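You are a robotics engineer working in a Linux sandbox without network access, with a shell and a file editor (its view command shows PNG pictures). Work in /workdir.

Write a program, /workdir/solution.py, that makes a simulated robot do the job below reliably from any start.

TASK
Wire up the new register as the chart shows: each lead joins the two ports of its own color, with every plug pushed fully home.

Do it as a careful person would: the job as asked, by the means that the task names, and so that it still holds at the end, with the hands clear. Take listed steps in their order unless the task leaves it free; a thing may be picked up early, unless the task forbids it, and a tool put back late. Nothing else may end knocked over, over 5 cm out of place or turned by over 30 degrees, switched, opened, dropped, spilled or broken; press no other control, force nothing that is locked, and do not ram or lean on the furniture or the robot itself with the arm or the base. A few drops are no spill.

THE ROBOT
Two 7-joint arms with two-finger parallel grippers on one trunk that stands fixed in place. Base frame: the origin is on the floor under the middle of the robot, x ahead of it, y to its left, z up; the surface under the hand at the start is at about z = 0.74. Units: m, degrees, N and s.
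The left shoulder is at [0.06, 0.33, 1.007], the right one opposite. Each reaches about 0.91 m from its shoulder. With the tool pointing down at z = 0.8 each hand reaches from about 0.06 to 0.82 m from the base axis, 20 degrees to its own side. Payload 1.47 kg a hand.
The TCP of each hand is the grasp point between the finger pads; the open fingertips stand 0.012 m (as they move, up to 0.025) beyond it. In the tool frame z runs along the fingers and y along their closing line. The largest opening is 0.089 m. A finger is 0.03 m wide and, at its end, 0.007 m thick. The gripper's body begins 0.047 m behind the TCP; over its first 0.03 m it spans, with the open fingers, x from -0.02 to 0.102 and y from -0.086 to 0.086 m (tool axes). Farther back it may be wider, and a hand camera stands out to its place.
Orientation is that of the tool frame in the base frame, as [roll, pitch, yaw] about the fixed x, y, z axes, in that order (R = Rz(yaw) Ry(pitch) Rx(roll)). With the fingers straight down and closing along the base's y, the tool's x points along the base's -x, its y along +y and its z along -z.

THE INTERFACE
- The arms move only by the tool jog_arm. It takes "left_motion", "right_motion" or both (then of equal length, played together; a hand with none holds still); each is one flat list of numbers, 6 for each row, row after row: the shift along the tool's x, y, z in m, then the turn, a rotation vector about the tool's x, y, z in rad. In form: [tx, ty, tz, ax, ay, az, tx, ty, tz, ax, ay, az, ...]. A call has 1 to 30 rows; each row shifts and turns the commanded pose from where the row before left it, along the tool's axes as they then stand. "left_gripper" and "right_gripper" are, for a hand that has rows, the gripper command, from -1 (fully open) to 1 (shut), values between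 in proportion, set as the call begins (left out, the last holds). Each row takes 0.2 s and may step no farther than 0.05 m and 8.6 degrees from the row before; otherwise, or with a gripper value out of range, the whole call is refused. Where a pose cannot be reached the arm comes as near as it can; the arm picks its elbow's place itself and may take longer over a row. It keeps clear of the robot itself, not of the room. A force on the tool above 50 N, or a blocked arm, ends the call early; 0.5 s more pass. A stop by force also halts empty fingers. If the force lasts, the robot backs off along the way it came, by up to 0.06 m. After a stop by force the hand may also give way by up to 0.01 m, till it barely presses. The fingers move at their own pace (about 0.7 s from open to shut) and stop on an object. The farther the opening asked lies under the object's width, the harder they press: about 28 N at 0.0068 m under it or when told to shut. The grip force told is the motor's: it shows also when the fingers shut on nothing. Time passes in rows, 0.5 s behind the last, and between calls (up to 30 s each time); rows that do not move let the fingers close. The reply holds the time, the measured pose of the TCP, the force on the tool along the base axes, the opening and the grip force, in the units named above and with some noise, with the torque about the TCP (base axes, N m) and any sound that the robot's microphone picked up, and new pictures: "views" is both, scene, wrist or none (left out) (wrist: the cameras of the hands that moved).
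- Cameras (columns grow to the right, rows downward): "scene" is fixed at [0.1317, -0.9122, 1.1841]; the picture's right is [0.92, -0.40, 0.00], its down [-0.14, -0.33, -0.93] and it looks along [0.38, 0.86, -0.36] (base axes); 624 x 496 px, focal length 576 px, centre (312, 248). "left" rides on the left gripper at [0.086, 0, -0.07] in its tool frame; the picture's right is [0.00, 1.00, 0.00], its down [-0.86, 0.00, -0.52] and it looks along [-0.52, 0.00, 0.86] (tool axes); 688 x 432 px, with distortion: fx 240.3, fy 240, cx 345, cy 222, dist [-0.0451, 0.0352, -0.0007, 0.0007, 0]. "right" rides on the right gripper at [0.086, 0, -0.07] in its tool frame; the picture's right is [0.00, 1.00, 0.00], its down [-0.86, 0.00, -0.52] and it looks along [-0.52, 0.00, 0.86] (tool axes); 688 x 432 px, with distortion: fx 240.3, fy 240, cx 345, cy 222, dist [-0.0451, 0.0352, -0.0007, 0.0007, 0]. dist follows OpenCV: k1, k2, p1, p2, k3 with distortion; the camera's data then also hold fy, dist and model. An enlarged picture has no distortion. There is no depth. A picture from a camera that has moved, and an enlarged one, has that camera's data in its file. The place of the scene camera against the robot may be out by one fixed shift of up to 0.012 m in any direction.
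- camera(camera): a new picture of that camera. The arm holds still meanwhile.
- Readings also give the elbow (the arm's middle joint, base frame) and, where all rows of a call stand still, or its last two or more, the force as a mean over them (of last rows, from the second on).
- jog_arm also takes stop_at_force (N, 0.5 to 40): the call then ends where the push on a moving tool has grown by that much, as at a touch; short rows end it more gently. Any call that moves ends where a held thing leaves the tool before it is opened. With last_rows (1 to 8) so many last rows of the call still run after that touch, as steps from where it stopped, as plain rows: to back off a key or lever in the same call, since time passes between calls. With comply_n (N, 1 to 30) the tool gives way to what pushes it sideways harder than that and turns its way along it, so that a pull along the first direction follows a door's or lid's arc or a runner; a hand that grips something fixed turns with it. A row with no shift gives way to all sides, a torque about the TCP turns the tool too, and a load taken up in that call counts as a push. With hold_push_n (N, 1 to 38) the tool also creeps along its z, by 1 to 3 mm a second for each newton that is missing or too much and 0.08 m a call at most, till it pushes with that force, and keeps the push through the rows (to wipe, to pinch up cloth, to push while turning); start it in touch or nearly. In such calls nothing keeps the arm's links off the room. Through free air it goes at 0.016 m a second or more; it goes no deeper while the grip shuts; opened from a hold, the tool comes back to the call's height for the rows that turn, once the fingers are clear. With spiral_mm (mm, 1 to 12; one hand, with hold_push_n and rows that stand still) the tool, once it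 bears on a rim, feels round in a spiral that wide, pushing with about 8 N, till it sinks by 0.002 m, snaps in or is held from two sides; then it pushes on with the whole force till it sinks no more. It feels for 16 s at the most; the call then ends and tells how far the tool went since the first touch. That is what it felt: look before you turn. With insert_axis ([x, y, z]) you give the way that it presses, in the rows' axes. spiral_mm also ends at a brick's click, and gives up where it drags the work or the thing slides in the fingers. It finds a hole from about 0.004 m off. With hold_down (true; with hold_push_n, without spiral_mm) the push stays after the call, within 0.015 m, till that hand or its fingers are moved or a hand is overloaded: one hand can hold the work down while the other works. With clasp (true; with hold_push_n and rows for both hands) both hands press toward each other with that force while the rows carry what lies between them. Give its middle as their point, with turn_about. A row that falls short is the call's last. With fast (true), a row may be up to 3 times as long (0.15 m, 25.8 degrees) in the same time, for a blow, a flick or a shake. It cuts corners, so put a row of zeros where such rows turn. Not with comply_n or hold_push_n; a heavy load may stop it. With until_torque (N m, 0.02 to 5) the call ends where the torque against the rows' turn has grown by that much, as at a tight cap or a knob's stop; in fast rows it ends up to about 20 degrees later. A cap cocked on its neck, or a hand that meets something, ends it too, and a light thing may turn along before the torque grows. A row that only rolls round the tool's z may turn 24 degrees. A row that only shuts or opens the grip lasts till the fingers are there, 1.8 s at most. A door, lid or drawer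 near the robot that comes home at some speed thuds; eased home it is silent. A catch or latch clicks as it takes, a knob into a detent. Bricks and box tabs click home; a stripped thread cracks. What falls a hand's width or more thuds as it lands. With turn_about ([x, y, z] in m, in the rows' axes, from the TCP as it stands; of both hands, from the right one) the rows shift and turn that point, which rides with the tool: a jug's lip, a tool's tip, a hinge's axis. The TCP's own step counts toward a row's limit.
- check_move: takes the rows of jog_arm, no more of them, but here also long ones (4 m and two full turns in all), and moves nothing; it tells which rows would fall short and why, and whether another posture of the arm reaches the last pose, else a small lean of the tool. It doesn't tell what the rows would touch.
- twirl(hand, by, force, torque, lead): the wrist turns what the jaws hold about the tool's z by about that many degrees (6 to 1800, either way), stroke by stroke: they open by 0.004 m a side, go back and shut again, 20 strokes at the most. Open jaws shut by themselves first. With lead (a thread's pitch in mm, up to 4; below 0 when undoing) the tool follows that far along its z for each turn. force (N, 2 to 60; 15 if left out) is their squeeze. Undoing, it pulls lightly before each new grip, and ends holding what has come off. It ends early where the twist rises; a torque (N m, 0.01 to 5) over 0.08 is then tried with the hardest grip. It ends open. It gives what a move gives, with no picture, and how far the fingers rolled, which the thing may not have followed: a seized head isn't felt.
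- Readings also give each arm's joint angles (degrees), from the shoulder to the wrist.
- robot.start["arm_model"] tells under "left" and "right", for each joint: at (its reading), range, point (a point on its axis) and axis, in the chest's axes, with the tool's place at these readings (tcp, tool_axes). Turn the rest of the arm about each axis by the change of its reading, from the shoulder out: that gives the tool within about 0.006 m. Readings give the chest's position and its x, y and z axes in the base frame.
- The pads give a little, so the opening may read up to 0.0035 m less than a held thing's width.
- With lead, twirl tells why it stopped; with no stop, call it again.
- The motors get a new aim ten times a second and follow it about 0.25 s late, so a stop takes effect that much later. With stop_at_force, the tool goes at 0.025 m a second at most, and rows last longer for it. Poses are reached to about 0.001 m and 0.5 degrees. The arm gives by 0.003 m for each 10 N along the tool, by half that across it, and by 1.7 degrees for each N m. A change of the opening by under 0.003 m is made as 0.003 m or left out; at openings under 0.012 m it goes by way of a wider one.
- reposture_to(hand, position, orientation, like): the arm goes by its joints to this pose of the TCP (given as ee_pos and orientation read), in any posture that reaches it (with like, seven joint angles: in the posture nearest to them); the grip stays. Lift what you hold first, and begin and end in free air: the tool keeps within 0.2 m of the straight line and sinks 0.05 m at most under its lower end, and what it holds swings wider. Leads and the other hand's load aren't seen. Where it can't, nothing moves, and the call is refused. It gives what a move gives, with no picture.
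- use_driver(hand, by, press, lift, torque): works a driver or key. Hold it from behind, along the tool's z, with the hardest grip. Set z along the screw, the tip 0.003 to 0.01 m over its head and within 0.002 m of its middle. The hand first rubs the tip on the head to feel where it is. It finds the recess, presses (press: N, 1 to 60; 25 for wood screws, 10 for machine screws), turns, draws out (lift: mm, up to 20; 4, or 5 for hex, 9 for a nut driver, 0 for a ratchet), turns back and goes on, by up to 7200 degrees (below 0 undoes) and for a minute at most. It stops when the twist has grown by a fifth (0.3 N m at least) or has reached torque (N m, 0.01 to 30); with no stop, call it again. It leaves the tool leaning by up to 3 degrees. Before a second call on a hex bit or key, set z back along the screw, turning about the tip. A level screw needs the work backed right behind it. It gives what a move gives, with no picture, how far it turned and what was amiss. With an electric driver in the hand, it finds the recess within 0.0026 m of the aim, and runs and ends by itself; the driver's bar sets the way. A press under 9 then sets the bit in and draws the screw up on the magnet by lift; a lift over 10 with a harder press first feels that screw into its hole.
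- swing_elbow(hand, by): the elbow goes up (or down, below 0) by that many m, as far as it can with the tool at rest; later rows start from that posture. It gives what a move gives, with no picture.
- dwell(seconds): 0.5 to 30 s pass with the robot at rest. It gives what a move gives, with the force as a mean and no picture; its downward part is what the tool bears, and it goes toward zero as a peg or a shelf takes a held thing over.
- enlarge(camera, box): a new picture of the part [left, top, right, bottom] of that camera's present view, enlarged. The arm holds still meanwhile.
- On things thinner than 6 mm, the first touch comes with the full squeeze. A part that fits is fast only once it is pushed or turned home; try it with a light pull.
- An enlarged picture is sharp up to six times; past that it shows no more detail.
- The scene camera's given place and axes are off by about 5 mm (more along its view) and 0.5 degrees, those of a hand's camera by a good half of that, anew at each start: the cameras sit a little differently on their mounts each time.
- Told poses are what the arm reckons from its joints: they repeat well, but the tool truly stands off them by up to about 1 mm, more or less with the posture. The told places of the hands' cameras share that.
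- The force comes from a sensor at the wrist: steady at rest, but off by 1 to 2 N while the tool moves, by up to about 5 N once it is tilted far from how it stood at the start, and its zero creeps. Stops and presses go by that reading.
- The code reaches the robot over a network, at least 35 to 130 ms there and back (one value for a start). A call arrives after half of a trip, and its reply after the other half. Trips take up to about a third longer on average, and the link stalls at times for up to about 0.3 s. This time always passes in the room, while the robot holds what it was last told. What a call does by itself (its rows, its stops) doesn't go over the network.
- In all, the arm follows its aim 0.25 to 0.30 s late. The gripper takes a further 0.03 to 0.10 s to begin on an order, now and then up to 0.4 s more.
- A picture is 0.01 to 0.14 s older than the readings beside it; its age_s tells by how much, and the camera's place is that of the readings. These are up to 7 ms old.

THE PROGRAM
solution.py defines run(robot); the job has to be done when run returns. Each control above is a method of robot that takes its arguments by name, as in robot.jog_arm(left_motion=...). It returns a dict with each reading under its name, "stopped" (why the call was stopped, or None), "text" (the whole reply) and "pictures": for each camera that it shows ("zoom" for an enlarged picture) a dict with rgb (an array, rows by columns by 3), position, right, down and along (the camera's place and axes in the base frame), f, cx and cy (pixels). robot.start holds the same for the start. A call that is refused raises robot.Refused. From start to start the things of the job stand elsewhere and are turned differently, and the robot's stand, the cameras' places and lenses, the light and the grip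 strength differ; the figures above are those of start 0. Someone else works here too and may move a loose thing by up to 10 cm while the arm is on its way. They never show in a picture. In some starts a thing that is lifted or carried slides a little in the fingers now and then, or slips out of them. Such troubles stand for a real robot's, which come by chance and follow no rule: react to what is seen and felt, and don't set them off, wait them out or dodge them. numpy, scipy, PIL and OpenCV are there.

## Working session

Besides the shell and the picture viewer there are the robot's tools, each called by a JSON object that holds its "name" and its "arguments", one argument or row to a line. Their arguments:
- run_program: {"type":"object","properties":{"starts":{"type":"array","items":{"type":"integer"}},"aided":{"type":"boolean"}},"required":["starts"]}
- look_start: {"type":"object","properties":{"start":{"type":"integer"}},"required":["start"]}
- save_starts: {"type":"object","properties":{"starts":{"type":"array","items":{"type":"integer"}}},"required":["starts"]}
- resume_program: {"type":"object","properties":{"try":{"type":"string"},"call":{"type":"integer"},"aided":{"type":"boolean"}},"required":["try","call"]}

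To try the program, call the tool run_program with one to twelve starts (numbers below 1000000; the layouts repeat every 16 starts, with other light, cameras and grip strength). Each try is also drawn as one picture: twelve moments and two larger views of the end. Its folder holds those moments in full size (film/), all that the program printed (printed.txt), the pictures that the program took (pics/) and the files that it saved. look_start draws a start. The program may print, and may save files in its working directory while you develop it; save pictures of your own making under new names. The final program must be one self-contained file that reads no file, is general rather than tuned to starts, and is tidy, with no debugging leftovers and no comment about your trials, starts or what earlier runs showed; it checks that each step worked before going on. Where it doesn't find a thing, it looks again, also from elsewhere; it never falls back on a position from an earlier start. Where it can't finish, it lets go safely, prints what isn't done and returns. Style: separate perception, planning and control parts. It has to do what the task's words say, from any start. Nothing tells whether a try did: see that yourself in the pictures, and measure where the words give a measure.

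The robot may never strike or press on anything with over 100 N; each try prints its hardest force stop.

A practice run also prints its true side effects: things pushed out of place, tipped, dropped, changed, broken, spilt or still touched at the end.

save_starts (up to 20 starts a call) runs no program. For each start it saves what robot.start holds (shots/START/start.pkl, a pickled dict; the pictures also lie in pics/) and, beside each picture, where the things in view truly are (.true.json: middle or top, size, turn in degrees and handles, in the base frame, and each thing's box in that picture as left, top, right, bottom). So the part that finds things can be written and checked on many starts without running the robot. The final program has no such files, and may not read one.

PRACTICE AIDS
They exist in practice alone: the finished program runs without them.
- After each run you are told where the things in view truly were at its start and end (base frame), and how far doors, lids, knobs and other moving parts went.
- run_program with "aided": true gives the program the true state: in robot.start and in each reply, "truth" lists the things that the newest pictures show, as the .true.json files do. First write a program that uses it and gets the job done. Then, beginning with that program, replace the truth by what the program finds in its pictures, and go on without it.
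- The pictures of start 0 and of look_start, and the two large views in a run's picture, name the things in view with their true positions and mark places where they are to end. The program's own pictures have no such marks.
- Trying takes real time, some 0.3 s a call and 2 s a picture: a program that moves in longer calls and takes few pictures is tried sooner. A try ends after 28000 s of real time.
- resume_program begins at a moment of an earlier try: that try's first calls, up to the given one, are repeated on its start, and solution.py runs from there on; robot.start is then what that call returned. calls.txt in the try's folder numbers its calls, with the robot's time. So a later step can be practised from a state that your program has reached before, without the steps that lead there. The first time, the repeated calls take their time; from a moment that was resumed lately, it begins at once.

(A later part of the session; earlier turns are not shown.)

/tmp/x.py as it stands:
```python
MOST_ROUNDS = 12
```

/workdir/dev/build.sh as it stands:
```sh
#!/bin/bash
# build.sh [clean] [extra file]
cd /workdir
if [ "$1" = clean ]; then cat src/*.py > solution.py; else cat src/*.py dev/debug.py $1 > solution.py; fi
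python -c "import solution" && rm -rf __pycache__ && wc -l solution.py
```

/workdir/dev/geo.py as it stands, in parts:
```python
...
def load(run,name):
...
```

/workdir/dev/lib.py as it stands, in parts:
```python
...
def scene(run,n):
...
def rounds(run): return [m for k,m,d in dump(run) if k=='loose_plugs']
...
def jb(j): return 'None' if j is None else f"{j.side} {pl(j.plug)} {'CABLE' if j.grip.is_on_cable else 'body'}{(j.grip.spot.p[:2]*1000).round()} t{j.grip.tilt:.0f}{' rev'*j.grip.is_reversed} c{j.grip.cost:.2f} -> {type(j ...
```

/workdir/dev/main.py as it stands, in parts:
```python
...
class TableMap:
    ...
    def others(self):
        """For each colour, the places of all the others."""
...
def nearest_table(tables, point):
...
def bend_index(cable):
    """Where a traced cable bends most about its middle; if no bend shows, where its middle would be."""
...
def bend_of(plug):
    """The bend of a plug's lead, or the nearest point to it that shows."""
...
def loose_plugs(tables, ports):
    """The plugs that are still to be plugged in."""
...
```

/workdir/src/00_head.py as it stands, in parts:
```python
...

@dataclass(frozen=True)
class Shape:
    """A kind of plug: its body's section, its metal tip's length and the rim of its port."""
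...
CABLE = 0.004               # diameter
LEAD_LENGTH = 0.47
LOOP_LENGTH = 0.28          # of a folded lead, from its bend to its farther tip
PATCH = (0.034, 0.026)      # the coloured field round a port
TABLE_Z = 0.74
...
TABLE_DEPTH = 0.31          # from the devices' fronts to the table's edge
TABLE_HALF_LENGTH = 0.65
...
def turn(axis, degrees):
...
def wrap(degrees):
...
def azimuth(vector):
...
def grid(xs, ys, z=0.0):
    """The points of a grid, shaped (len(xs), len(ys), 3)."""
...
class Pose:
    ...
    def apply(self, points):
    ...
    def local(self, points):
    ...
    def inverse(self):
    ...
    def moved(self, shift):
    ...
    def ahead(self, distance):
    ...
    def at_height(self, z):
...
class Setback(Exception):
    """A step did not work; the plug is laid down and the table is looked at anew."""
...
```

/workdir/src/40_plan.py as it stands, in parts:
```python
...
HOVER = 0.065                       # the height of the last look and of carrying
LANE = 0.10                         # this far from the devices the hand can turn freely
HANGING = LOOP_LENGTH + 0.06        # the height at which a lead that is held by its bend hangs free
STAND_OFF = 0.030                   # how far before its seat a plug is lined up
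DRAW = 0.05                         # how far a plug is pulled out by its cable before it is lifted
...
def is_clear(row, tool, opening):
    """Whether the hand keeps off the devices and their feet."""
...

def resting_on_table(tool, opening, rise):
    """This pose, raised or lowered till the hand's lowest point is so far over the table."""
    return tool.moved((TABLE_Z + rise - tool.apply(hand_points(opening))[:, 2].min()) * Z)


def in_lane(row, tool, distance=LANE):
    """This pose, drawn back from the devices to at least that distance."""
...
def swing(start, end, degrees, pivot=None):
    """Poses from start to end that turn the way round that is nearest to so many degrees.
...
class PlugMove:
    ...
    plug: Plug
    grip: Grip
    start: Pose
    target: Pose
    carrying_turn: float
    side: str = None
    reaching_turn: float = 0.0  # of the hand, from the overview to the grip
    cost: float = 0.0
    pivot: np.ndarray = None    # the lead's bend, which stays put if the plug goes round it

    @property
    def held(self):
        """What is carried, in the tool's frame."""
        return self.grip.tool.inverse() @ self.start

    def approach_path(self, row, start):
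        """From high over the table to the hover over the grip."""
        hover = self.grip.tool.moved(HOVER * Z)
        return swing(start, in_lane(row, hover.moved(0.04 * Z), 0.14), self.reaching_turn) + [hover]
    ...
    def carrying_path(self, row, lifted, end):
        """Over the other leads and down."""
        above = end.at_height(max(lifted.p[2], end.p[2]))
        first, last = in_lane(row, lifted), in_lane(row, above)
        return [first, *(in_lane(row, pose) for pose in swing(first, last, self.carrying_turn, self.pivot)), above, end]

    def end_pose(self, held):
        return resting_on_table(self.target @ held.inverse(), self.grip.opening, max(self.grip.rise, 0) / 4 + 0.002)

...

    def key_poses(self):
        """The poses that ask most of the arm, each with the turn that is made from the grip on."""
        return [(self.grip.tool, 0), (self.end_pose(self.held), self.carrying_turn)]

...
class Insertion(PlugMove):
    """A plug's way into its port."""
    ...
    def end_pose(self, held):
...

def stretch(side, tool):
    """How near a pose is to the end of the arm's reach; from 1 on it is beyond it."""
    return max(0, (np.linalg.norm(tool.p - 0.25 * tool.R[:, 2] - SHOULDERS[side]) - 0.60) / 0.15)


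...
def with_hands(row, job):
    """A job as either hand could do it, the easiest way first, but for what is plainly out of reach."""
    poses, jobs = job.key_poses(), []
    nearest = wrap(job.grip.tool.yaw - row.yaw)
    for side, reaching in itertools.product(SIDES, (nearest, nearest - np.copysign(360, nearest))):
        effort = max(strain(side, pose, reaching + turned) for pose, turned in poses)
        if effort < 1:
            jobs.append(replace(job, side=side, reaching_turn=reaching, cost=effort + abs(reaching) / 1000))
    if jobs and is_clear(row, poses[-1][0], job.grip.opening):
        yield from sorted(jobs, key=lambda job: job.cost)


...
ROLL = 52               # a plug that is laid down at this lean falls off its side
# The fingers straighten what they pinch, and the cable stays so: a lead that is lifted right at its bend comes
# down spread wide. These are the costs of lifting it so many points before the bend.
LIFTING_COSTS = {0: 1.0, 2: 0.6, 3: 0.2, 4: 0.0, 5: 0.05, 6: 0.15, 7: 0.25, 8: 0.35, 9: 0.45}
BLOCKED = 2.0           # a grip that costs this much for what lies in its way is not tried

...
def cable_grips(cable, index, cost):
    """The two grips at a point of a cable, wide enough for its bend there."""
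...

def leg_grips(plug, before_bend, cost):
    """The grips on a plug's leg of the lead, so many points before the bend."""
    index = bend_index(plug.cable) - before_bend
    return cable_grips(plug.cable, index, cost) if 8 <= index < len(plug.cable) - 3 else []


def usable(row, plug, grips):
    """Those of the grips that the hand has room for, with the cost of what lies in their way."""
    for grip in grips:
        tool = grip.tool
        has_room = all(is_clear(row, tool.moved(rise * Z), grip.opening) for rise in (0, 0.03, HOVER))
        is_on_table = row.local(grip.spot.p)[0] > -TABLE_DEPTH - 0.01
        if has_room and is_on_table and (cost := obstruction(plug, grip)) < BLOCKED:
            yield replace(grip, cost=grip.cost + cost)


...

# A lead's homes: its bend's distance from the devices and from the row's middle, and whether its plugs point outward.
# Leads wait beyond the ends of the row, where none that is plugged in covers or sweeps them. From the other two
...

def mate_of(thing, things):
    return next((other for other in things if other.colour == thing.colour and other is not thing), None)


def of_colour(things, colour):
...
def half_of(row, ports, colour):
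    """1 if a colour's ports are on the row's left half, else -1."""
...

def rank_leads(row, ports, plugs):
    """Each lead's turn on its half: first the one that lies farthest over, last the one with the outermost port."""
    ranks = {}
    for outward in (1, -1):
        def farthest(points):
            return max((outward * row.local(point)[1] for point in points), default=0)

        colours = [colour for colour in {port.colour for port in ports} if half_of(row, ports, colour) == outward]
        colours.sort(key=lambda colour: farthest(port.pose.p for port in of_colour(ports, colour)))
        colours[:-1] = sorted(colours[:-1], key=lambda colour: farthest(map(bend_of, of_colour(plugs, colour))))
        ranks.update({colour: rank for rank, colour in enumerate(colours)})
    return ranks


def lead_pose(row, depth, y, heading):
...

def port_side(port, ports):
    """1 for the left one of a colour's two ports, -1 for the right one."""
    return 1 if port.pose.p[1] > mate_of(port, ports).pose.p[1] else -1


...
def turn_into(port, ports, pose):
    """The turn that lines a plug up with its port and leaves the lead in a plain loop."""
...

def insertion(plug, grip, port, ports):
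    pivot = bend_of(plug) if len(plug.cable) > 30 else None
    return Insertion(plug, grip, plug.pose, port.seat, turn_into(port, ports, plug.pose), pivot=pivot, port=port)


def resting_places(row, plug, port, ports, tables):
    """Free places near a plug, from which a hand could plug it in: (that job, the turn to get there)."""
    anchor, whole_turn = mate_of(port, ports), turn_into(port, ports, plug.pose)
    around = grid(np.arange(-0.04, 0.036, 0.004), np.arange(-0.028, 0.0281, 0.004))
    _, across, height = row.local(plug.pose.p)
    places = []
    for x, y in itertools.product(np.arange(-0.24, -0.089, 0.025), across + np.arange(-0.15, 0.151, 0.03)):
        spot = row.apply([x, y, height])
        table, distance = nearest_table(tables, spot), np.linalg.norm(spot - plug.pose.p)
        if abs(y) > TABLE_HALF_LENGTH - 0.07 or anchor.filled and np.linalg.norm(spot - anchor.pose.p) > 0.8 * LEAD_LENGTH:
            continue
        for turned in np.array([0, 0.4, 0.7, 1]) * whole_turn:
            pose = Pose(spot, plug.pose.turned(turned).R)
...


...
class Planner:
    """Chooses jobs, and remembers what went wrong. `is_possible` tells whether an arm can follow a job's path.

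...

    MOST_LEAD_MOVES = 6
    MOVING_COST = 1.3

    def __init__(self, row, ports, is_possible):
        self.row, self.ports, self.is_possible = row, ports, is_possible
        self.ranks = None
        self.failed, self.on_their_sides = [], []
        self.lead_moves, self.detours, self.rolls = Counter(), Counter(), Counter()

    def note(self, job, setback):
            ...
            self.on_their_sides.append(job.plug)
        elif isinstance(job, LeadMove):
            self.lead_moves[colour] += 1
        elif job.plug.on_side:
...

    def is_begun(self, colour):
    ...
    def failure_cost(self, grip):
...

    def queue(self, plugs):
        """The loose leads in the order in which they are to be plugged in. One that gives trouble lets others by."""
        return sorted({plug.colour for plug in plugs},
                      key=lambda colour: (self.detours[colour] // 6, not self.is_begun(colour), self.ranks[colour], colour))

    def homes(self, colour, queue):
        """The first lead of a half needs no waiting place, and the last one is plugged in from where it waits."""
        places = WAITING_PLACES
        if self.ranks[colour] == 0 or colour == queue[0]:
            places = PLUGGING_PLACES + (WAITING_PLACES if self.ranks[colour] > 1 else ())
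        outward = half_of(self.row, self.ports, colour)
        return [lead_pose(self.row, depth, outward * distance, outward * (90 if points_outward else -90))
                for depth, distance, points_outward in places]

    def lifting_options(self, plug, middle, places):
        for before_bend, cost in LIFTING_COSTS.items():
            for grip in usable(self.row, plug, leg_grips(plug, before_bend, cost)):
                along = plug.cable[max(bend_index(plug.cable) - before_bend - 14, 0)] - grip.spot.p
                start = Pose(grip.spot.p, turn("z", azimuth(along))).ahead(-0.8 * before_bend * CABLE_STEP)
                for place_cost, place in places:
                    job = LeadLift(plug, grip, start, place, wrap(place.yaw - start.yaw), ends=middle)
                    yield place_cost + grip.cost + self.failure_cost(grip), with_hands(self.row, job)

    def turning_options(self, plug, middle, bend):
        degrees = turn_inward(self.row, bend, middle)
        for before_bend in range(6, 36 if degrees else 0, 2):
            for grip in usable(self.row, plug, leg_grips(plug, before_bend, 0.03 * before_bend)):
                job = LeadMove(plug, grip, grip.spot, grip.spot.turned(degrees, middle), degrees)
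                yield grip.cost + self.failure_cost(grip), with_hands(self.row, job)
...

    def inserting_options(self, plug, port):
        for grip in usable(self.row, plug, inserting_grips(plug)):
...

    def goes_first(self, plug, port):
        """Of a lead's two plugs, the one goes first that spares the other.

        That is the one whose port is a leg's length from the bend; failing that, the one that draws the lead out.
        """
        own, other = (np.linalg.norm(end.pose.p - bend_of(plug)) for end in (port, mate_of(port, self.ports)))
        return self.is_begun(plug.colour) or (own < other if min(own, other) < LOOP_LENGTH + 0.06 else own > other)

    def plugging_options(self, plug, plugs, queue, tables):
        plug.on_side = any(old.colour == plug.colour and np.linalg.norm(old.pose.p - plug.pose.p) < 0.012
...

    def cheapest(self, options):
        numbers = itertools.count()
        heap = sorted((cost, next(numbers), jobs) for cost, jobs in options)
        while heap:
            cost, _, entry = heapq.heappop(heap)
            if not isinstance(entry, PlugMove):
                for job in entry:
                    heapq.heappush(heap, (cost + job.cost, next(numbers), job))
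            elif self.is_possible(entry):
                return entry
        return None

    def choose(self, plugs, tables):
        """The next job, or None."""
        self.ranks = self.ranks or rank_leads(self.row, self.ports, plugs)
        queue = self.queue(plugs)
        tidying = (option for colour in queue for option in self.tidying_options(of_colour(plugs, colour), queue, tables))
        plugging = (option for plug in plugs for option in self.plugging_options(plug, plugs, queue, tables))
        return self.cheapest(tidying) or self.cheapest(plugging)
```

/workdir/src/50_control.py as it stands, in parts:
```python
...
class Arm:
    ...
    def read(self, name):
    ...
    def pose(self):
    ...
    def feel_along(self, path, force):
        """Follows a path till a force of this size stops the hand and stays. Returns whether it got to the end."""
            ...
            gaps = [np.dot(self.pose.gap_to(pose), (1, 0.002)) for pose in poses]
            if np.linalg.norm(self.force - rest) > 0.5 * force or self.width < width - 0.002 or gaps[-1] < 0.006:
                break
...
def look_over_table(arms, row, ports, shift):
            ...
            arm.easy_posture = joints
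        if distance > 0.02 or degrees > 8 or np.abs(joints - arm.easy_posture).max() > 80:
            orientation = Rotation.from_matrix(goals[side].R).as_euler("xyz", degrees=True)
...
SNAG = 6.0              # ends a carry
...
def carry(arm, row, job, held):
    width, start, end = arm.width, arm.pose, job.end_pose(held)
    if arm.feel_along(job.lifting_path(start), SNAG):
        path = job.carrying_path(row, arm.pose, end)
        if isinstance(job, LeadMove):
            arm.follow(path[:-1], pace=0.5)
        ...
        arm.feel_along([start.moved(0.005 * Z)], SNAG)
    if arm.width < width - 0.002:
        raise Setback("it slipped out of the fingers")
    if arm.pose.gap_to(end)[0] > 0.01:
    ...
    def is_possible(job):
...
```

View /tmp/a.png

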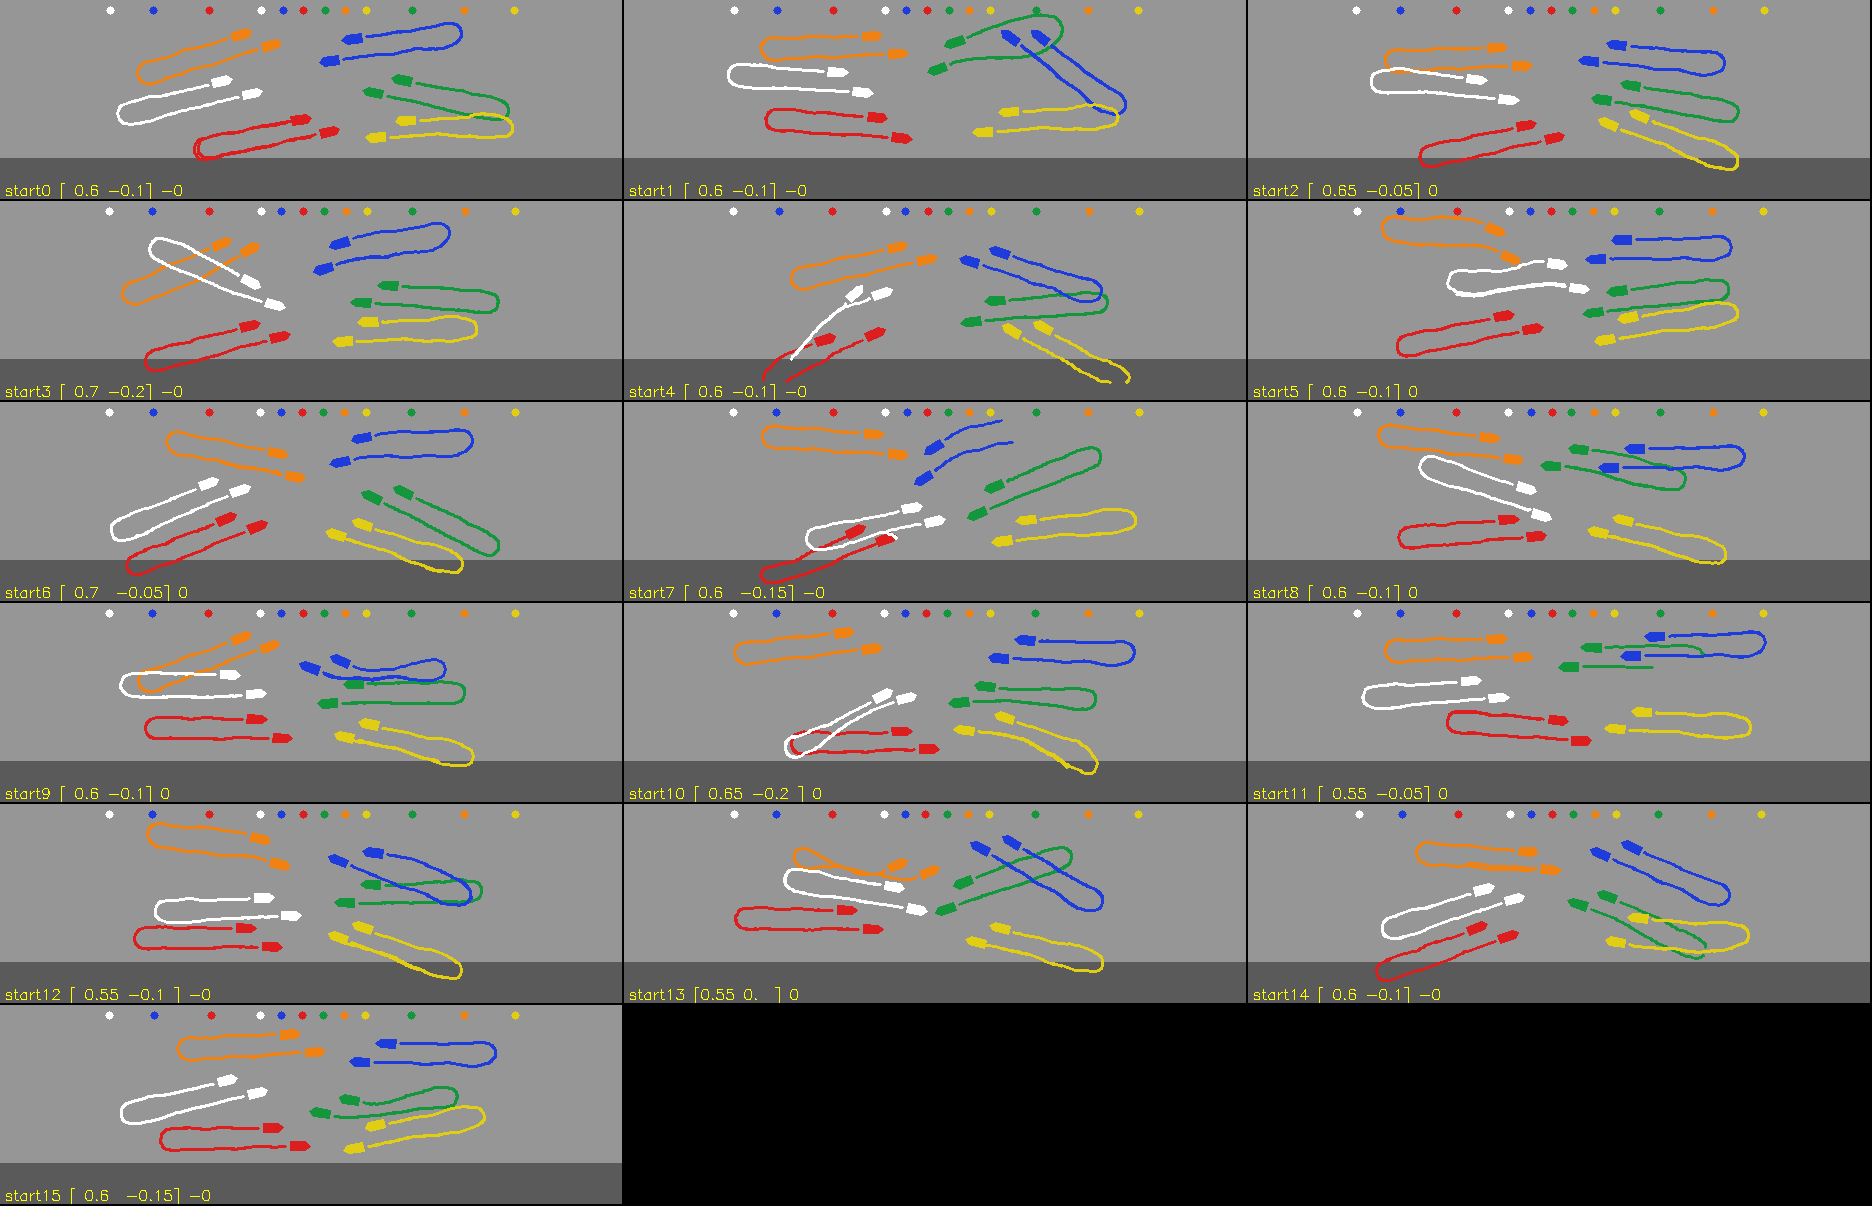

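```bash
cd /workdir; grep -B9 -m1 "do_job: SETBACK a finger" runs/015_start1/log.txt | cut -c1-260; echo; grep -B16 -m1 "do_job: SETBACK it was held" runs/015_start7/log.txt | cut -c1-330; echo; grep -m3 "fall short" runs/015_start3/log.txt | cut -c1-250; python - <<'E'
import pickle,numpy as np
s=pickle.load(open('shots/0/start.pkl','rb'))
m=s['arm_model']['right']
for k,v in m.items(): print(k,np.round(np.array(v,float),3).tolist())
E
```

```text
choose_job: right orange[510.0, -14.0]h-88 CABLE[498.0, 227.0] t0 rev c0.60 -> LeadLift [386.0, -378.0]h90 turns -84 176 cost 0.81 (0.9s)
   #54 t130.9 jog17 L [320.6, 500.6, 1007.9] [-179.8, -0.3, -0.1] F[-0.2, 0.1, 0.3] w88.8 q[-22.0, -34.0, -9.0, 140.0, -5.0, 73.0, -28.0] R [496.9, 227.6, 830.4] [179.7, 0.4, -84.3] F[-0.3, -0.2, 0.6] w17.5 q[52.0, 61.0, -1.0, 46.0, 2.0, 73.0, 136.0] {'right_g
   #55 enlarge {'camera': 'right', 'box': [262, 131, 421, 265]} [(433, 688, 3)]
look_at_grip: orange[510.0, -14.0]h-88 obs 0.20 moved [-0.1, -1.0, 0.0] [0.0, 0.0, 0.0] (0.3s)
   #56 t132.8 jog1 R [497.7, 227.5, 799.3] [-179.9, -0.2, -84.3] F[0.0, -0.2, 0.0] w17.5   
   #57 t135.1 jog1 R [498.1, 227.3, 768.8] [-180.0, -0.2, -84.3] F[-0.2, -0.3, 1.2] w17.5 {'stop_at_force': 4.0}  stopped in row 1 (right hand): the force on the tool changed by as much as was asked; the commanded pose now lies on the row's line, as far along 
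take_hold: SETBACK a finger came down on something
   #58 t137.0 jog2 R [497.2, 226.4, 768.5] [-179.9, -0.2, -84.3] F[0.5, -0.1, 1.3] w27.6 q[53.0, 65.0, -2.0, 49.0, 2.0, 66.0, 136.0] {'right_gripper': 0.382}  
   #59 t139.0 jog1 R [497.3, 225.9, 803.1] [-179.9, -0.2, -84.3] F[-0.1, -0.2, 0.1] w27.6 {'stop_at_force': 12.0}  
do_job: SETBACK a finger came down on something

   #83 enlarge {'camera': 'right', 'box': [262, 135, 422, 269]} [(433, 688, 3)]
look_at_grip: blue[454.0, -112.0]h108 obs 0.00 moved [1.9, -2.3, 0.0] [0.0, 0.0, 0.0] (0.2s)
   #84 t228.7 jog1 R [472.1, -362.9, 798.2] [-179.8, 0.0, -39.8] F[-0.2, -0.3, 0.3] w20.8   
   #85 t231.0 jog1 R [471.9, -363.3, 765.2] [179.7, -0.2, -39.8] F[-0.5, -0.5, 1.1] w20.8 {'stop_at_force': 4.0}  stopped in row 1 (right hand): the force on the tool changed by as much as was asked; the commanded pose now lies on the row's line, as far along as the tool got
   #86 t232.2 jog2 R [471.9, -363.3, 765.3] [179.7, -0.2, -39.8] F[-0.1, -0.2, 0.5] w3.5 q[99.0, -48.0, -104.0, 135.0, -65.0, 53.0, 80.0] {'right_gripper': 1.0}  
take_hold: w 0.0035 z 0.7653 [14.2, 12.9, 21.5] [-180.0, 0.0, -137.7] (0.0s)
   #87 t249.7 jog11 R [484.9, -150.2, 1106.5] [179.7, -0.2, -39.8] F[-0.1, -0.5, 0.1] w2.7 q[119.0, -29.0, -75.0, 95.0, -28.0, 93.0, 85.0] {'stop_at_force': 6.0}  
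   #88 t256.3 jog30 R [486.7, -128.4, 1106.3] [-179.8, -0.2, 74.7] F[-0.4, -0.1, 0.6] w2.7 q[136.0, -51.0, -68.0, 91.0, -49.0, 106.0, -13.0]   
   #89 t262.9 jog30 R [488.1, 73.8, 864.2] [179.8, -0.3, 131.9] F[0.0, -0.1, 0.5] w2.4 q[170.0, -74.0, -89.0, 91.0, -74.0, 90.0, -51.0]   
   #90 t264.1 jog5 R [488.2, 103.7, 834.0] [179.8, -0.3, 131.9] F[-0.2, -0.2, 0.6] w2.4 q[176.0, -80.0, -89.0, 86.0, -80.0, 91.0, -50.0]   
   #91 t264.9 jog3 R [487.9, 103.5, 832.8] [179.8, -0.3, 131.9] F[-0.1, -0.5, 0.6] w2.4 q[175.0, -80.0, -90.0, 86.0, -80.0, 91.0, -50.0] {'stop_at_force': 6.0}  
   #92 t265.6 jog1 R [487.9, 103.6, 832.9] [179.8, -0.3, 131.9] F[0.0, -0.3, 0.8] w2.4 {'stop_at_force': 6.0}  
   #93 t268.8 jog2 R [488.9, 104.2, 770.3] [179.8, -0.3, 131.9] F[-0.4, -0.2, 0.8] w2.4 q[175.0, -85.0, -94.0, 87.0, -85.0, 86.0, -50.0] {'stop_at_force': 4.0}  
   #94 t270.2 jog2 R [488.9, 104.1, 770.1] [179.3, -0.5, 131.9] F[-0.1, -0.2, 0.6] w27.5 q[175.0, -85.0, -94.0, 88.0, -85.0, 86.0, -50.0] {'right_gripper': 0.371}  
   #95 t272.2 jog1 R [489.2, 103.8, 805.5] [179.3, -0.5, 131.9] F[0.0, 0.0, 0.5] w27.5 {'stop_at_force': 12.0}  
   #96 t274.9 jog6 R [489.9, 102.3, 850.1] [179.3, -0.5, 131.5] F[0.0, -0.1, 0.5] w27.5 q[175.0, -75.0, -92.0, 86.0, -75.0, 88.0, -51.0] {'stop_at_force': 4.0}  
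do_job: SETBACK it was held back on the way

   #67 check right hand would fall short: row 10 (row 10: the arm is stretched; short by 0.028 m and 0.0 degrees; another posture of the arm reaches the last pose) 7.3s
   #68 check right hand would fall short: row 10 (row 10: the arm is stretched; short by 0.027 m and 0.0 degrees; another posture of the arm reaches the last pose) 2.1s
   #69 check right hand would fall short: row 10 (row 10: the arm is stretched; short by 0.028 m and 0.0 degrees; another posture of the arm reaches the last pose) 2.1s
at [74.12, -41.93, -42.72, 126.68, -27.05, 87.1, -138.86]
range [[-175.0, 175.0], [-116.0, 118.0], [-175.0, 175.0], [-3.0, 181.0], [-175.0, 175.0], [-95.0, 178.0], [-175.0, 175.0]]
point [[0.06, -0.33, 0.0], [0.06, -0.33, 0.0], [0.006, -0.518, 0.218], [0.048, -0.5, 0.244], [0.332, -0.3, 0.295], [0.332, -0.3, 0.295], [0.389, -0.25, 0.198]]
axis [[0.0, 0.0, 1.0], [-0.962, 0.274, 0.0], [-0.183, -0.643, 0.744], [-0.569, 0.686, 0.453], [0.752, 0.657, -0.051], [-0.658, 0.753, -0.001], [0.001, -0.001, -1.0]]
slides [0.0, 0.0, 0.0, 0.0, 0.0, 0.0, 0.0]
tcp [0.39, -0.25, 0.049]
tool_axes [[-1.0, 0.0, -0.001], [0.0, 1.0, -0.001], [0.001, -0.001, -1.0]]
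```

```bash
cd /workdir; cp -r src /tmp/src_v4; mkdir -p old; cp -r src old/src_v4; python - <<'E'
import re
s=open('src/40_plan.py').read()
def cut(a,b,new):
    global s
    i=s.index(a); j=s.index(b,i) if b else len(s)
    s=s[:i]+new+s[j:]
def rep(a,b):
    global s
    assert s.count(a)==1,(a,s.count(a))
    s=s.replace(a,b)
rep('''HANGING = LOOP_LENGTH + 0.06        # the height at which a lead that is held by its bend hangs free
''','''HIGH_CARRY = 0.22                   # a lead's second plug goes this high, so that its loop sweeps nothing
''')
rep('''    pivot: np.ndarray = None    # the lead's bend, which stays put if the plug goes round it
''','''    pivot: np.ndarray = None    # the lead's bend, which stays put if the plug goes round it
    rise: float = 0.0           # of the way, over the usual height of carrying
''')
cut('''        above = end.at_height(max(lifted.p[2], end.p[2]))''','''    def end_pose(self, held):''','''        above = end.at_height(max(lifted.p[2], end.p[2]))
        first, last = in_lane(row, lifted), in_lane(row, above)
        across = [first, *(in_lane(row, pose) for pose in swing(first, last, self.carrying_turn, self.pivot))]
        return [*(pose.moved(self.rise * Z) for pose in across), last, above, end]

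''')
rep('''    def key_poses(self):
        """The poses that''','''    def key_poses(self, row):
        """The poses that''')
cut('''@dataclass
class LeadMove''','''def stretch''','''def towing_way(row, start, target):
    """A towed lead's poses, each with its turn so far.

    It is swung about its plugs, away from the devices, drawn straight along and swung again: the plugs only ever trail.
    """
    way = target.p - start.p
    yaws = np.array([start.yaw, azimuth(way) if np.linalg.norm(way[:2]) > 0.02 else start.yaw, target.yaw])
    turns = (yaws - row.yaw) % 360 - (start.yaw - row.yaw) % 360
    return [(Pose(place, start.turned(turned).R), turned)
            for place, first, last in ((start.p, 0, turns[1]), (target.p, turns[1], turns[2]))
            for turned in np.linspace(first, last, 2 + int(abs(last - first) / 25))]


@dataclass
class Tow(PlugMove):
    """A whole lead's way, drawn by one leg. A lead's pose lies between its plugs and points to its bend."""

    def lifting_path(self, start):
        return [start.moved(0.008 * Z), start.moved(HOVER * Z)]

    def key_poses(self, row):
        lead_to_tool = self.held.inverse()
        return [(pose @ lead_to_tool, turned) for pose, turned in towing_way(row, self.start, self.target)]

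    def carrying_path(self, row, lifted, end):
        return [*(pose.at_height(lifted.p[2]) for pose, _ in self.key_poses(row)[1:]), end]


''')
rep("poses, jobs = job.key_poses(), []","poses, jobs = job.key_poses(row), []")
rep("if jobs and is_clear(row, poses[-1][0], job.grip.opening):","if jobs and all(is_clear(row, pose, job.grip.opening) for pose, _ in poses[1:]):")
cut('''# The fingers straighten what they pinch''','''BLOCKED =''','')
cut('''def leg_grips''','''def usable''','''def towing_grips(plug):
    """Grips on a plug's leg of the lead: near the bend, but not on it, as the fingers would straighten it for good."""
    bend = bend_index(plug.cable)
    return [grip for before in (3, 4, 5, 6, 7, 8, 10, 12, 14, 16, 19, 22, 26) if 8 <= bend - before < len(plug.cable) - 3
            for grip in cable_grips(plug.cable, bend - before, 0.1 * abs(before - 5))]


''')
cut('''# A lead's homes''','''def mate_of''','''# Where leads wait, by the distance of their plugs from the devices and from the row's middle. Beyond the ends of the
# row no lead that is plugged in covers or sweeps them. One that comes over from the other half waits in the middle.
LANES = (0.135, 0.225)
FAR_OUT = 0.41
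MIDDLE_PLACE = (0.205, 0.06)
AT_HOME = 0.08


''')
cut('''def rank_leads''','''def port_side''','''def lead_pose(ends):
    """The pose of a loose lead, from those of its plugs that show."""
    middle = np.mean([end.pose.p for end in ends], axis=0)
    bend = bend_of(max(ends, key=lambda end: len(end.cable)))
    return Pose(middle, turn("z", azimuth(bend - middle))).at_height(TABLE_Z)


def assign_homes(row, ports, plugs):
    """The waiting place of each lead but for one from the wrong half, which is plugged in first from where it lies."""
    poses = {colour: lead_pose(of_colour(plugs, colour)) for colour in {plug.colour for plug in plugs}}
    homes, strays = {}, []
    for outward in (1, -1):
        own = [colour for colour in poses if half_of(row, ports, colour) == outward]
        at_home = [colour for colour in own if outward * row.local(poses[colour].ahead(LEG_LENGTH).p)[1] > 0]
        at_home.sort(key=lambda colour: -row.local(poses[colour].p)[0])
        places = dict.fromkeys(own, MIDDLE_PLACE)
        places.update((colour, (depth, FAR_OUT)) for colour, depth in zip(at_home, np.linspace(*LANES, len(at_home))))
        homes.update((colour, row @ Pose(np.array([-depth, outward * y, 0]), turn("z", 90 * outward)))
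                     for colour, (depth, y) in places.items())
        strays += set(own) - set(at_home)
    if strays:
        del homes[max(strays, key=lambda colour: abs(homes[colour].p[1]))]
    return homes


def way_to_go(lead, home):
    """How far a lead is from its home. It may lie farther out, and somewhat to the side."""
    along, across, _ = home.local(lead.p)
    return np.hypot(min(along, 0), 0.6 * across) + 0.001 * max(abs(wrap(lead.yaw - home.yaw)) - 20, 0)


def touched_length(table, colour, poses, length):
    """How much of other leads lies where so much of a lead, from its plugs on, goes through these poses."""
    corners = grid((-0.055, length), (-0.036, 0.036), CABLE / 2).reshape(-1, 3)
    area = np.zeros(table.seen.shape, np.uint8)
    for pair in zip(poses, poses[1:] or poses):
        cells = table.cells(np.vstack([pose.apply(corners) for pose in pair])).round().astype(np.int32)
        cv2.fillConvexPoly(area, cv2.convexHull(cells), 1)
    return np.sum(table.others[colour][area > 0] > 0.5) * table.CELL ** 2 / CABLE


def towing_targets(row, colour, lead, home, tables):
    """Places at a lead's home or on the way there, each with its cost, the cheapest first."""
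    targets = [home.ahead(-short).moved(aside * row.R[:, 0])
               for short in (0, 0.03, 0.06, 0.12) for aside in (-0.04, -0.02, 0, 0.02, 0.04, 0.06)]
    headings = (lead.yaw - row.yaw) % 360, (home.yaw - row.yaw) % 360
    targets += [lead.turned(share * (headings[1] - headings[0])) for share in (0.6, 0.8, 1)]
    ranked = []
    for target in targets:
        left, depth = way_to_go(target, home), -row.local(target.p)[0]
        if left < way_to_go(lead, home) - AT_HOME and (target.p is lead.p or depth < LANES[-1] + 0.01):
            table, way = nearest_table(tables, target.p), [pose for pose, _ in towing_way(row, lead, target)]
            touched = touched_length(table, colour, way, 0.09) + touched_length(table, colour, [target], LEG_LENGTH)
            ranked.append((10 * left + 3 * (left > AT_HOME) + 6 * np.sqrt(touched), target))
    return sorted(ranked, key=lambda entry: entry[0])


''')
cut('''def insertion(''','''def resting_places''','''def insertion(plug, grip, port, ports):
    """A lead's first plug goes low round the bend, and its second one as high as the cable lets it."""
    job = Insertion(plug, grip, plug.pose, port.seat, turn_into(port, ports, plug.pose), port=port)
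    anchor = mate_of(port, ports)
    if not anchor.filled:
        return replace(job, pivot=bend_of(plug) if len(plug.cable) > 30 else None)
    span = max(np.linalg.norm(place - anchor.pose.p) for place in (plug.pose.p, port.pose.ahead(-LANE).p))
    height = np.sqrt(max((0.8 * LEAD_LENGTH) ** 2 - span ** 2, 0))
    return replace(job, rise=np.clip(height, HOVER, HIGH_CARRY) - HOVER)


''')
rep("    MOST_LEAD_MOVES = 6\n","    MOST_TOWS = 4\n")
rep("self.ranks = None","self.homes = None")
rep("self.lead_moves, self.detours","self.tows, self.detours")
rep('''isinstance(job, LeadMove):
            self.lead_moves[colour] += 1''','''isinstance(job, Tow):
            self.tows[colour] += 0.5 if setback else 1''')
cut('''    def queue(self''','''    def inserting_options''','''    def queue(self, plugs):
        """The loose leads in the order in which they are to be plugged in: from the middle out, and from the back.

        One that is begun is finished first, and one that gives trouble lets the others by.
        """
        def rank(colour):
            home, depth = self.homes.get(colour), -self.row.local(lead_pose(of_colour(plugs, colour)).p)[0]
            waits_at = round(abs(self.row.local(home.p)[1]), 2) if home else 0
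            return self.detours[colour] // 6, not self.is_begun(colour), waits_at, depth

        return sorted({plug.colour for plug in plugs}, key=rank)

    def towing_options(self, ends, tables):
        """Ways to bring a loose lead to its home, or nearer to it. One that lies on top and has a free way goes first."""
        colour, lead = ends[0].colour, lead_pose(ends)
        home = self.homes.get(colour)
        if not home or self.is_begun(colour) or self.tows[colour] >= self.MOST_TOWS or way_to_go(lead, home) < 1.5 * AT_HOME:
            return
        covered = 400 * max(map(covered_length, ends))
        targets = towing_targets(self.row, colour, lead, home, tables)
        for end in ends:
            for grip in usable(self.row, end, towing_grips(end)):
                for cost, target in targets:
                    job = Tow(end, grip, lead, target, towing_way(self.row, lead, target)[-1][1])
                    if is_over_table(self.row, job.end_pose(job.held).p):
                        yield covered + cost + grip.cost + self.failure_cost(grip), with_hands(self.row, job)

''')
cut('''    def goes_first''','''    def plugging_options''','''    def goes_first(self, plug, port):
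        """Of a lead's two plugs the one goes first whose port is nearer to the bend, as that spares the other."""
        own, other = (np.linalg.norm(end.pose.p - bend_of(plug)) for end in (port, mate_of(port, self.ports)))
        return self.is_begun(plug.colour) or own < other

''')
cut('''    def cheapest''',None,'''    def cheapest(self, options):
        """The cheapest job that is possible. Of those that are much alike, only a few are tried."""
        numbers, tried = itertools.count(), Counter()
        heap = sorted((cost, next(numbers), jobs) for cost, jobs in options)
        while heap:
            cost, _, entry = heapq.heappop(heap)
            if not isinstance(entry, PlugMove):
                for job in entry:
                    heapq.heappush(heap, (cost + job.cost, next(numbers), job))
                continue
            kind = entry.plug.colour, entry.side, *np.round(entry.target.p / 0.05)
            tried.update([kind, (kind, entry.reaching_turn > 0)])
            if tried[kind, entry.reaching_turn > 0] <= 2 and self.is_possible(entry):
                return entry
        return None

    def choose(self, plugs, tables):
        """The next job, or None."""
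        if self.homes is None:
            self.homes = assign_homes(self.row, self.ports, plugs)
        queue = self.queue(plugs)
        towing = (option for colour in queue[1:] for option in self.towing_options(of_colour(plugs, colour), tables))
        plugging = (option for plug in plugs for option in self.plugging_options(plug, plugs, queue, tables))
        return self.cheapest(towing) or self.cheapest(plugging)
''')
rep('''            kind = entry.plug.colour, entry.side, *np.round(entry.target.p / 0.05)
            tried.update([kind, (kind, entry.reaching_turn > 0)])
            if tried[kind, entry.reaching_turn > 0] <= 2 and self.is_possible(entry):''','''            kind = entry.plug.colour, entry.side, entry.reaching_turn > 0, *np.round(entry.target.p / 0.05)
            tried[kind] += 1
            if tried[kind] <= 2 and self.is_possible(entry):''')
rep('''        is_on_table = row.local(grip.spot.p)[0] > -TABLE_DEPTH - 0.01
        if has_room and is_on_table and''','''        if has_room and is_over_table(row, grip.spot.p) and''')
rep('''def resting_on_table''','''def is_over_table(row, place):
    x, y, _ = row.local(place)
    return x > -TABLE_DEPTH - 0.005 and abs(y) < TABLE_HALF_LENGTH - 0.01


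def resting_on_table''')
open('src/40_plan.py','w').write(s)

s=open('src/00_head.py').read()
rep("LOOP_LENGTH = 0.28          # of a folded lead, from its bend to its farther tip","LEG_LENGTH = 0.23           # of a folded lead, from its plugs to its bend")
open('src/00_head.py','w').write(s)

s=open('src/50_control.py').read()
cut('''    if arm.feel_along(job.lifting_path(start), SNAG):''','''    if arm.width < width - 0.002:
        raise Setback("it slipped''','''    if arm.feel_along(job.lifting_path(start), SNAG):
        arm.feel_along(job.carrying_path(row, arm.pose, end), SNAG)
''')
rep("np.abs(joints - arm.easy_posture).max() > 80","np.abs(joints - arm.easy_posture).max() > 30")
rep("or gaps[-1] < 0.006:","or gaps[-1] < 0.0025:")
open('src/50_control.py','w').write(s)
E
grep -n "LOOP_LENGTH\|LeadMove\|HANGING" src/*.py; cat > /tmp/t5.py <<'E'
import sys; sys.path.insert(0,'/workdir/dev')
from lib import *
for a in sys.argv[1:]:
    run,*sl=a.split(':'); R=rounds(run)
    row,ports,T=scene(run,R[0]); P=Planner(row,ports,lambda j:True); P.homes=assign_homes(row,ports,loose_plugs(T,ports))
    for n in R[int(sl[0]):int(sl[1])] if sl else R:
        row,ports,T=scene(run,n); P.ports=ports; t=time.time()
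        pl_=loose_plugs(T,ports); j=P.choose(pl_,T)
        print(run,n,P.queue(pl_),jb(j),f'{time.time()-t:.1f}s')
E
ls runs/011_start0/pics | head -5; python /tmp/t5.py 011_start0:0:1 2>&1 | tail -5
```

```text
                                     ~~~^^^^^^^^^^^
  File "/workdir/dev/lib.py", line 37, in pic
    def pic(run,n): return loadpic(f'/workdir/runs/{run}',picnames(run)[n])
                                                          ~~~~~~~~~~~~~^^^
KeyError: 8ls: cannot access 'runs/011_start0/pics': No such file or directory
```

```bash
cd /workdir; echo "MOST_ROUNDS = 1" > /tmp/x.py; dev/build.sh /tmp/x.py
```

```text
1836 solution.py
```

{"name": "run_program", "arguments": {
  "starts": [15],
  "aided": true
}}

```text
start 15: the program ran to its end; ended at 57 s after 26 calls; force stops 0; side effects: none; picture: runs/018_start15/film.png
truly, at the start (base frame, m): white lead middle [0.419, 0.14, 0.743]; white plug middle [0.442, -0.027, 0.746], turned -166.0 degrees; white plug middle [0.467, 0.035, 0.746], turned -166.0 degrees; blue lead middle [0.519, -0.421, 0.743]; blue plug middle [0.504, -0.253, 0.745], turned -1.0 degrees; blue plug middle [0.542, -0.308, 0.745], turned -1.0 degrees; red lead middle [0.346, 0.054, 0.743]; red plug middle [0.332, -0.114, 0.745], turned -179.0 degrees; red plug middle [0.37, -0.059, 0.745], turned -179.0 degrees; green lead middle [0.415, -0.338, 0.743]; green plug middle [0.398, -0.17, 0.745], turned -12.0 degrees; green plug middle [0.425, -0.23, 0.745], turned -12.0 degrees; orange lead middle [0.534, 0.018, 0.743]; orange plug middle [0.525, -0.152, 0.747], turned -177.0 degrees; orange plug middle [0.562, -0.096, 0.747], turned -177.0 degrees; yellow lead middle [0.371, -0.399, 0.743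]
truly, at the end (base frame, m): white lead middle [0.447, 0.411, 0.743]; white plug middle [0.43, 0.239, 0.746], turned 177.0 degrees; white plug middle [0.454, 0.304, 0.746], turned -172.0 degrees; blue lead middle [0.519, -0.421, 0.743]; blue plug middle [0.504, -0.253, 0.745], turned -1.0 degrees; blue plug middle [0.542, -0.308, 0.745], turned -1.0 degrees; red lead middle [0.346, 0.054, 0.743]; red plug middle [0.332, -0.114, 0.745], turned -179.0 degrees; red plug middle [0.37, -0.059, 0.745], turned -179.0 degrees; green lead middle [0.415, -0.338, 0.743]; green plug middle [0.398, -0.17, 0.745], turned -12.0 degrees; green plug middle [0.425, -0.23, 0.745], turned -12.0 degrees; orange lead middle [0.534, 0.018, 0.743]; orange plug middle [0.525, -0.152, 0.747], turned -177.0 degrees; orange plug middle [0.562, -0.096, 0.747], turned -177.0 degrees; yellow lead middle [0.371, -0.399, 0.743]
Not done: the red, green, blue, orange, yellow, white lead(s).
clock 56.9 calls 26
```

```bash
cd /workdir; tail -16 runs/018_start15/log.txt | cut -c1-200; echo "MOST_ROUNDS = 8" > /tmp/x.py; dev/build.sh /tmp/x.py
```

```text
loose_plugs: red[368.0, -62.0]h-90 red[330.0, -117.0]h-91 green[425.0, -229.0]h80 green[398.0, -168.0]h81 blue[543.0, -307.0]h89 blue[504.0, -252.0]h88 orange[563.0, -98.0]h-86 orange[525.0, -149.0]h-
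   #16 check every row is in reach 1.8s
choose_job: left white[440.0, -30.0]h-78 CABLE[379.0, 216.0] t0 rev c0.10 -> Tow [469.0, 261.0]h90 turns -85 -14 cost 0.08 (0.8s)
   #17 t27.8 jog16 L [379.1, 213.9, 827.7] [-179.8, -0.3, -85.1] F[-0.2, 0.0, 0.0] w18.9 q[18.0, -11.0, 2.0, 154.0, 1.0, 36.0, -66.0] R [319.8, -499.9, 1008.6] [179.6, 0.1, 0.2] F[0.1, 0.1, -0.2] w88.
   #18 enlarge {'camera': 'left', 'box': [267, 137, 426, 270]} [(433, 688, 3)]
look_at_grip: white[440.0, -30.0]h-78 obs 0.00 moved [-1.7, 3.2, 0.0] [0.0, 0.0, 0.0] (0.2s)
   #19 t28.9 jog1 L [382.0, 218.8, 799.7] [179.7, -0.1, -85.1] F[-0.2, -0.4, 0.0] w18.9   
   #20 t31.2 jog1 L [382.1, 217.8, 765.8] [-180.0, 0.4, -85.1] F[-0.7, 0.4, 1.6] w18.9 {'stop_at_force': 4.0}  stopped in row 1 (left hand): the force on the tool changed by as much as was asked; the 
   #21 t32.3 jog1 L [382.4, 217.8, 765.7] [-179.9, 0.0, -85.1] F[0.0, -0.3, 0.4] w18.9 {'stop_at_force': 4.0}  stopped in row 1 (left hand): the force on the tool changed by as much as was asked; the 
   #22 t33.5 jog2 L [382.4, 217.8, 765.7] [-179.9, 0.0, -85.1] F[-0.4, -0.1, -0.1] w3.6 q[17.0, 2.0, 2.0, 156.0, -0.0, 23.0, -66.0] {'left_gripper': 1.0}  
take_hold: w 0.0036 z 0.7657 [220.1, -55.4, 23.5] [-180.0, 0.0, 171.2] (0.0s)
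   #23 t36.8 jog3 L [382.1, 217.9, 830.7] [-179.9, 0.0, -85.1] F[0.1, 0.0, -0.2] w3.2 q[17.0, -11.0, 2.0, 154.0, 0.0, 37.0, -66.0] {'stop_at_force': 6.0}  
   #24 t53.5 jog12 L [448.4, 487.3, 769.2] [180.0, 0.4, -99.2] F[-0.1, -0.1, 2.2] w3.2 q[-4.0, 13.0, -17.0, 140.0, 7.0, 28.0, -126.0] {'stop_at_force': 6.0}  
   #25 t54.9 jog2 L [448.3, 487.4, 769.1] [-179.9, 0.4, -99.2] F[-0.9, 0.1, 3.2] w28.4 q[-4.0, 13.0, -17.0, 140.0, 7.0, 28.0, -126.0] {'left_gripper': 0.371}  
   #26 t56.9 jog1 L [448.4, 486.5, 803.9] [-179.9, 0.4, -99.2] F[-0.4, -0.2, 0.1] w28.4 {'stop_at_force': 12.0}  
do_job: OK (0.3s)
1836 solution.py
```

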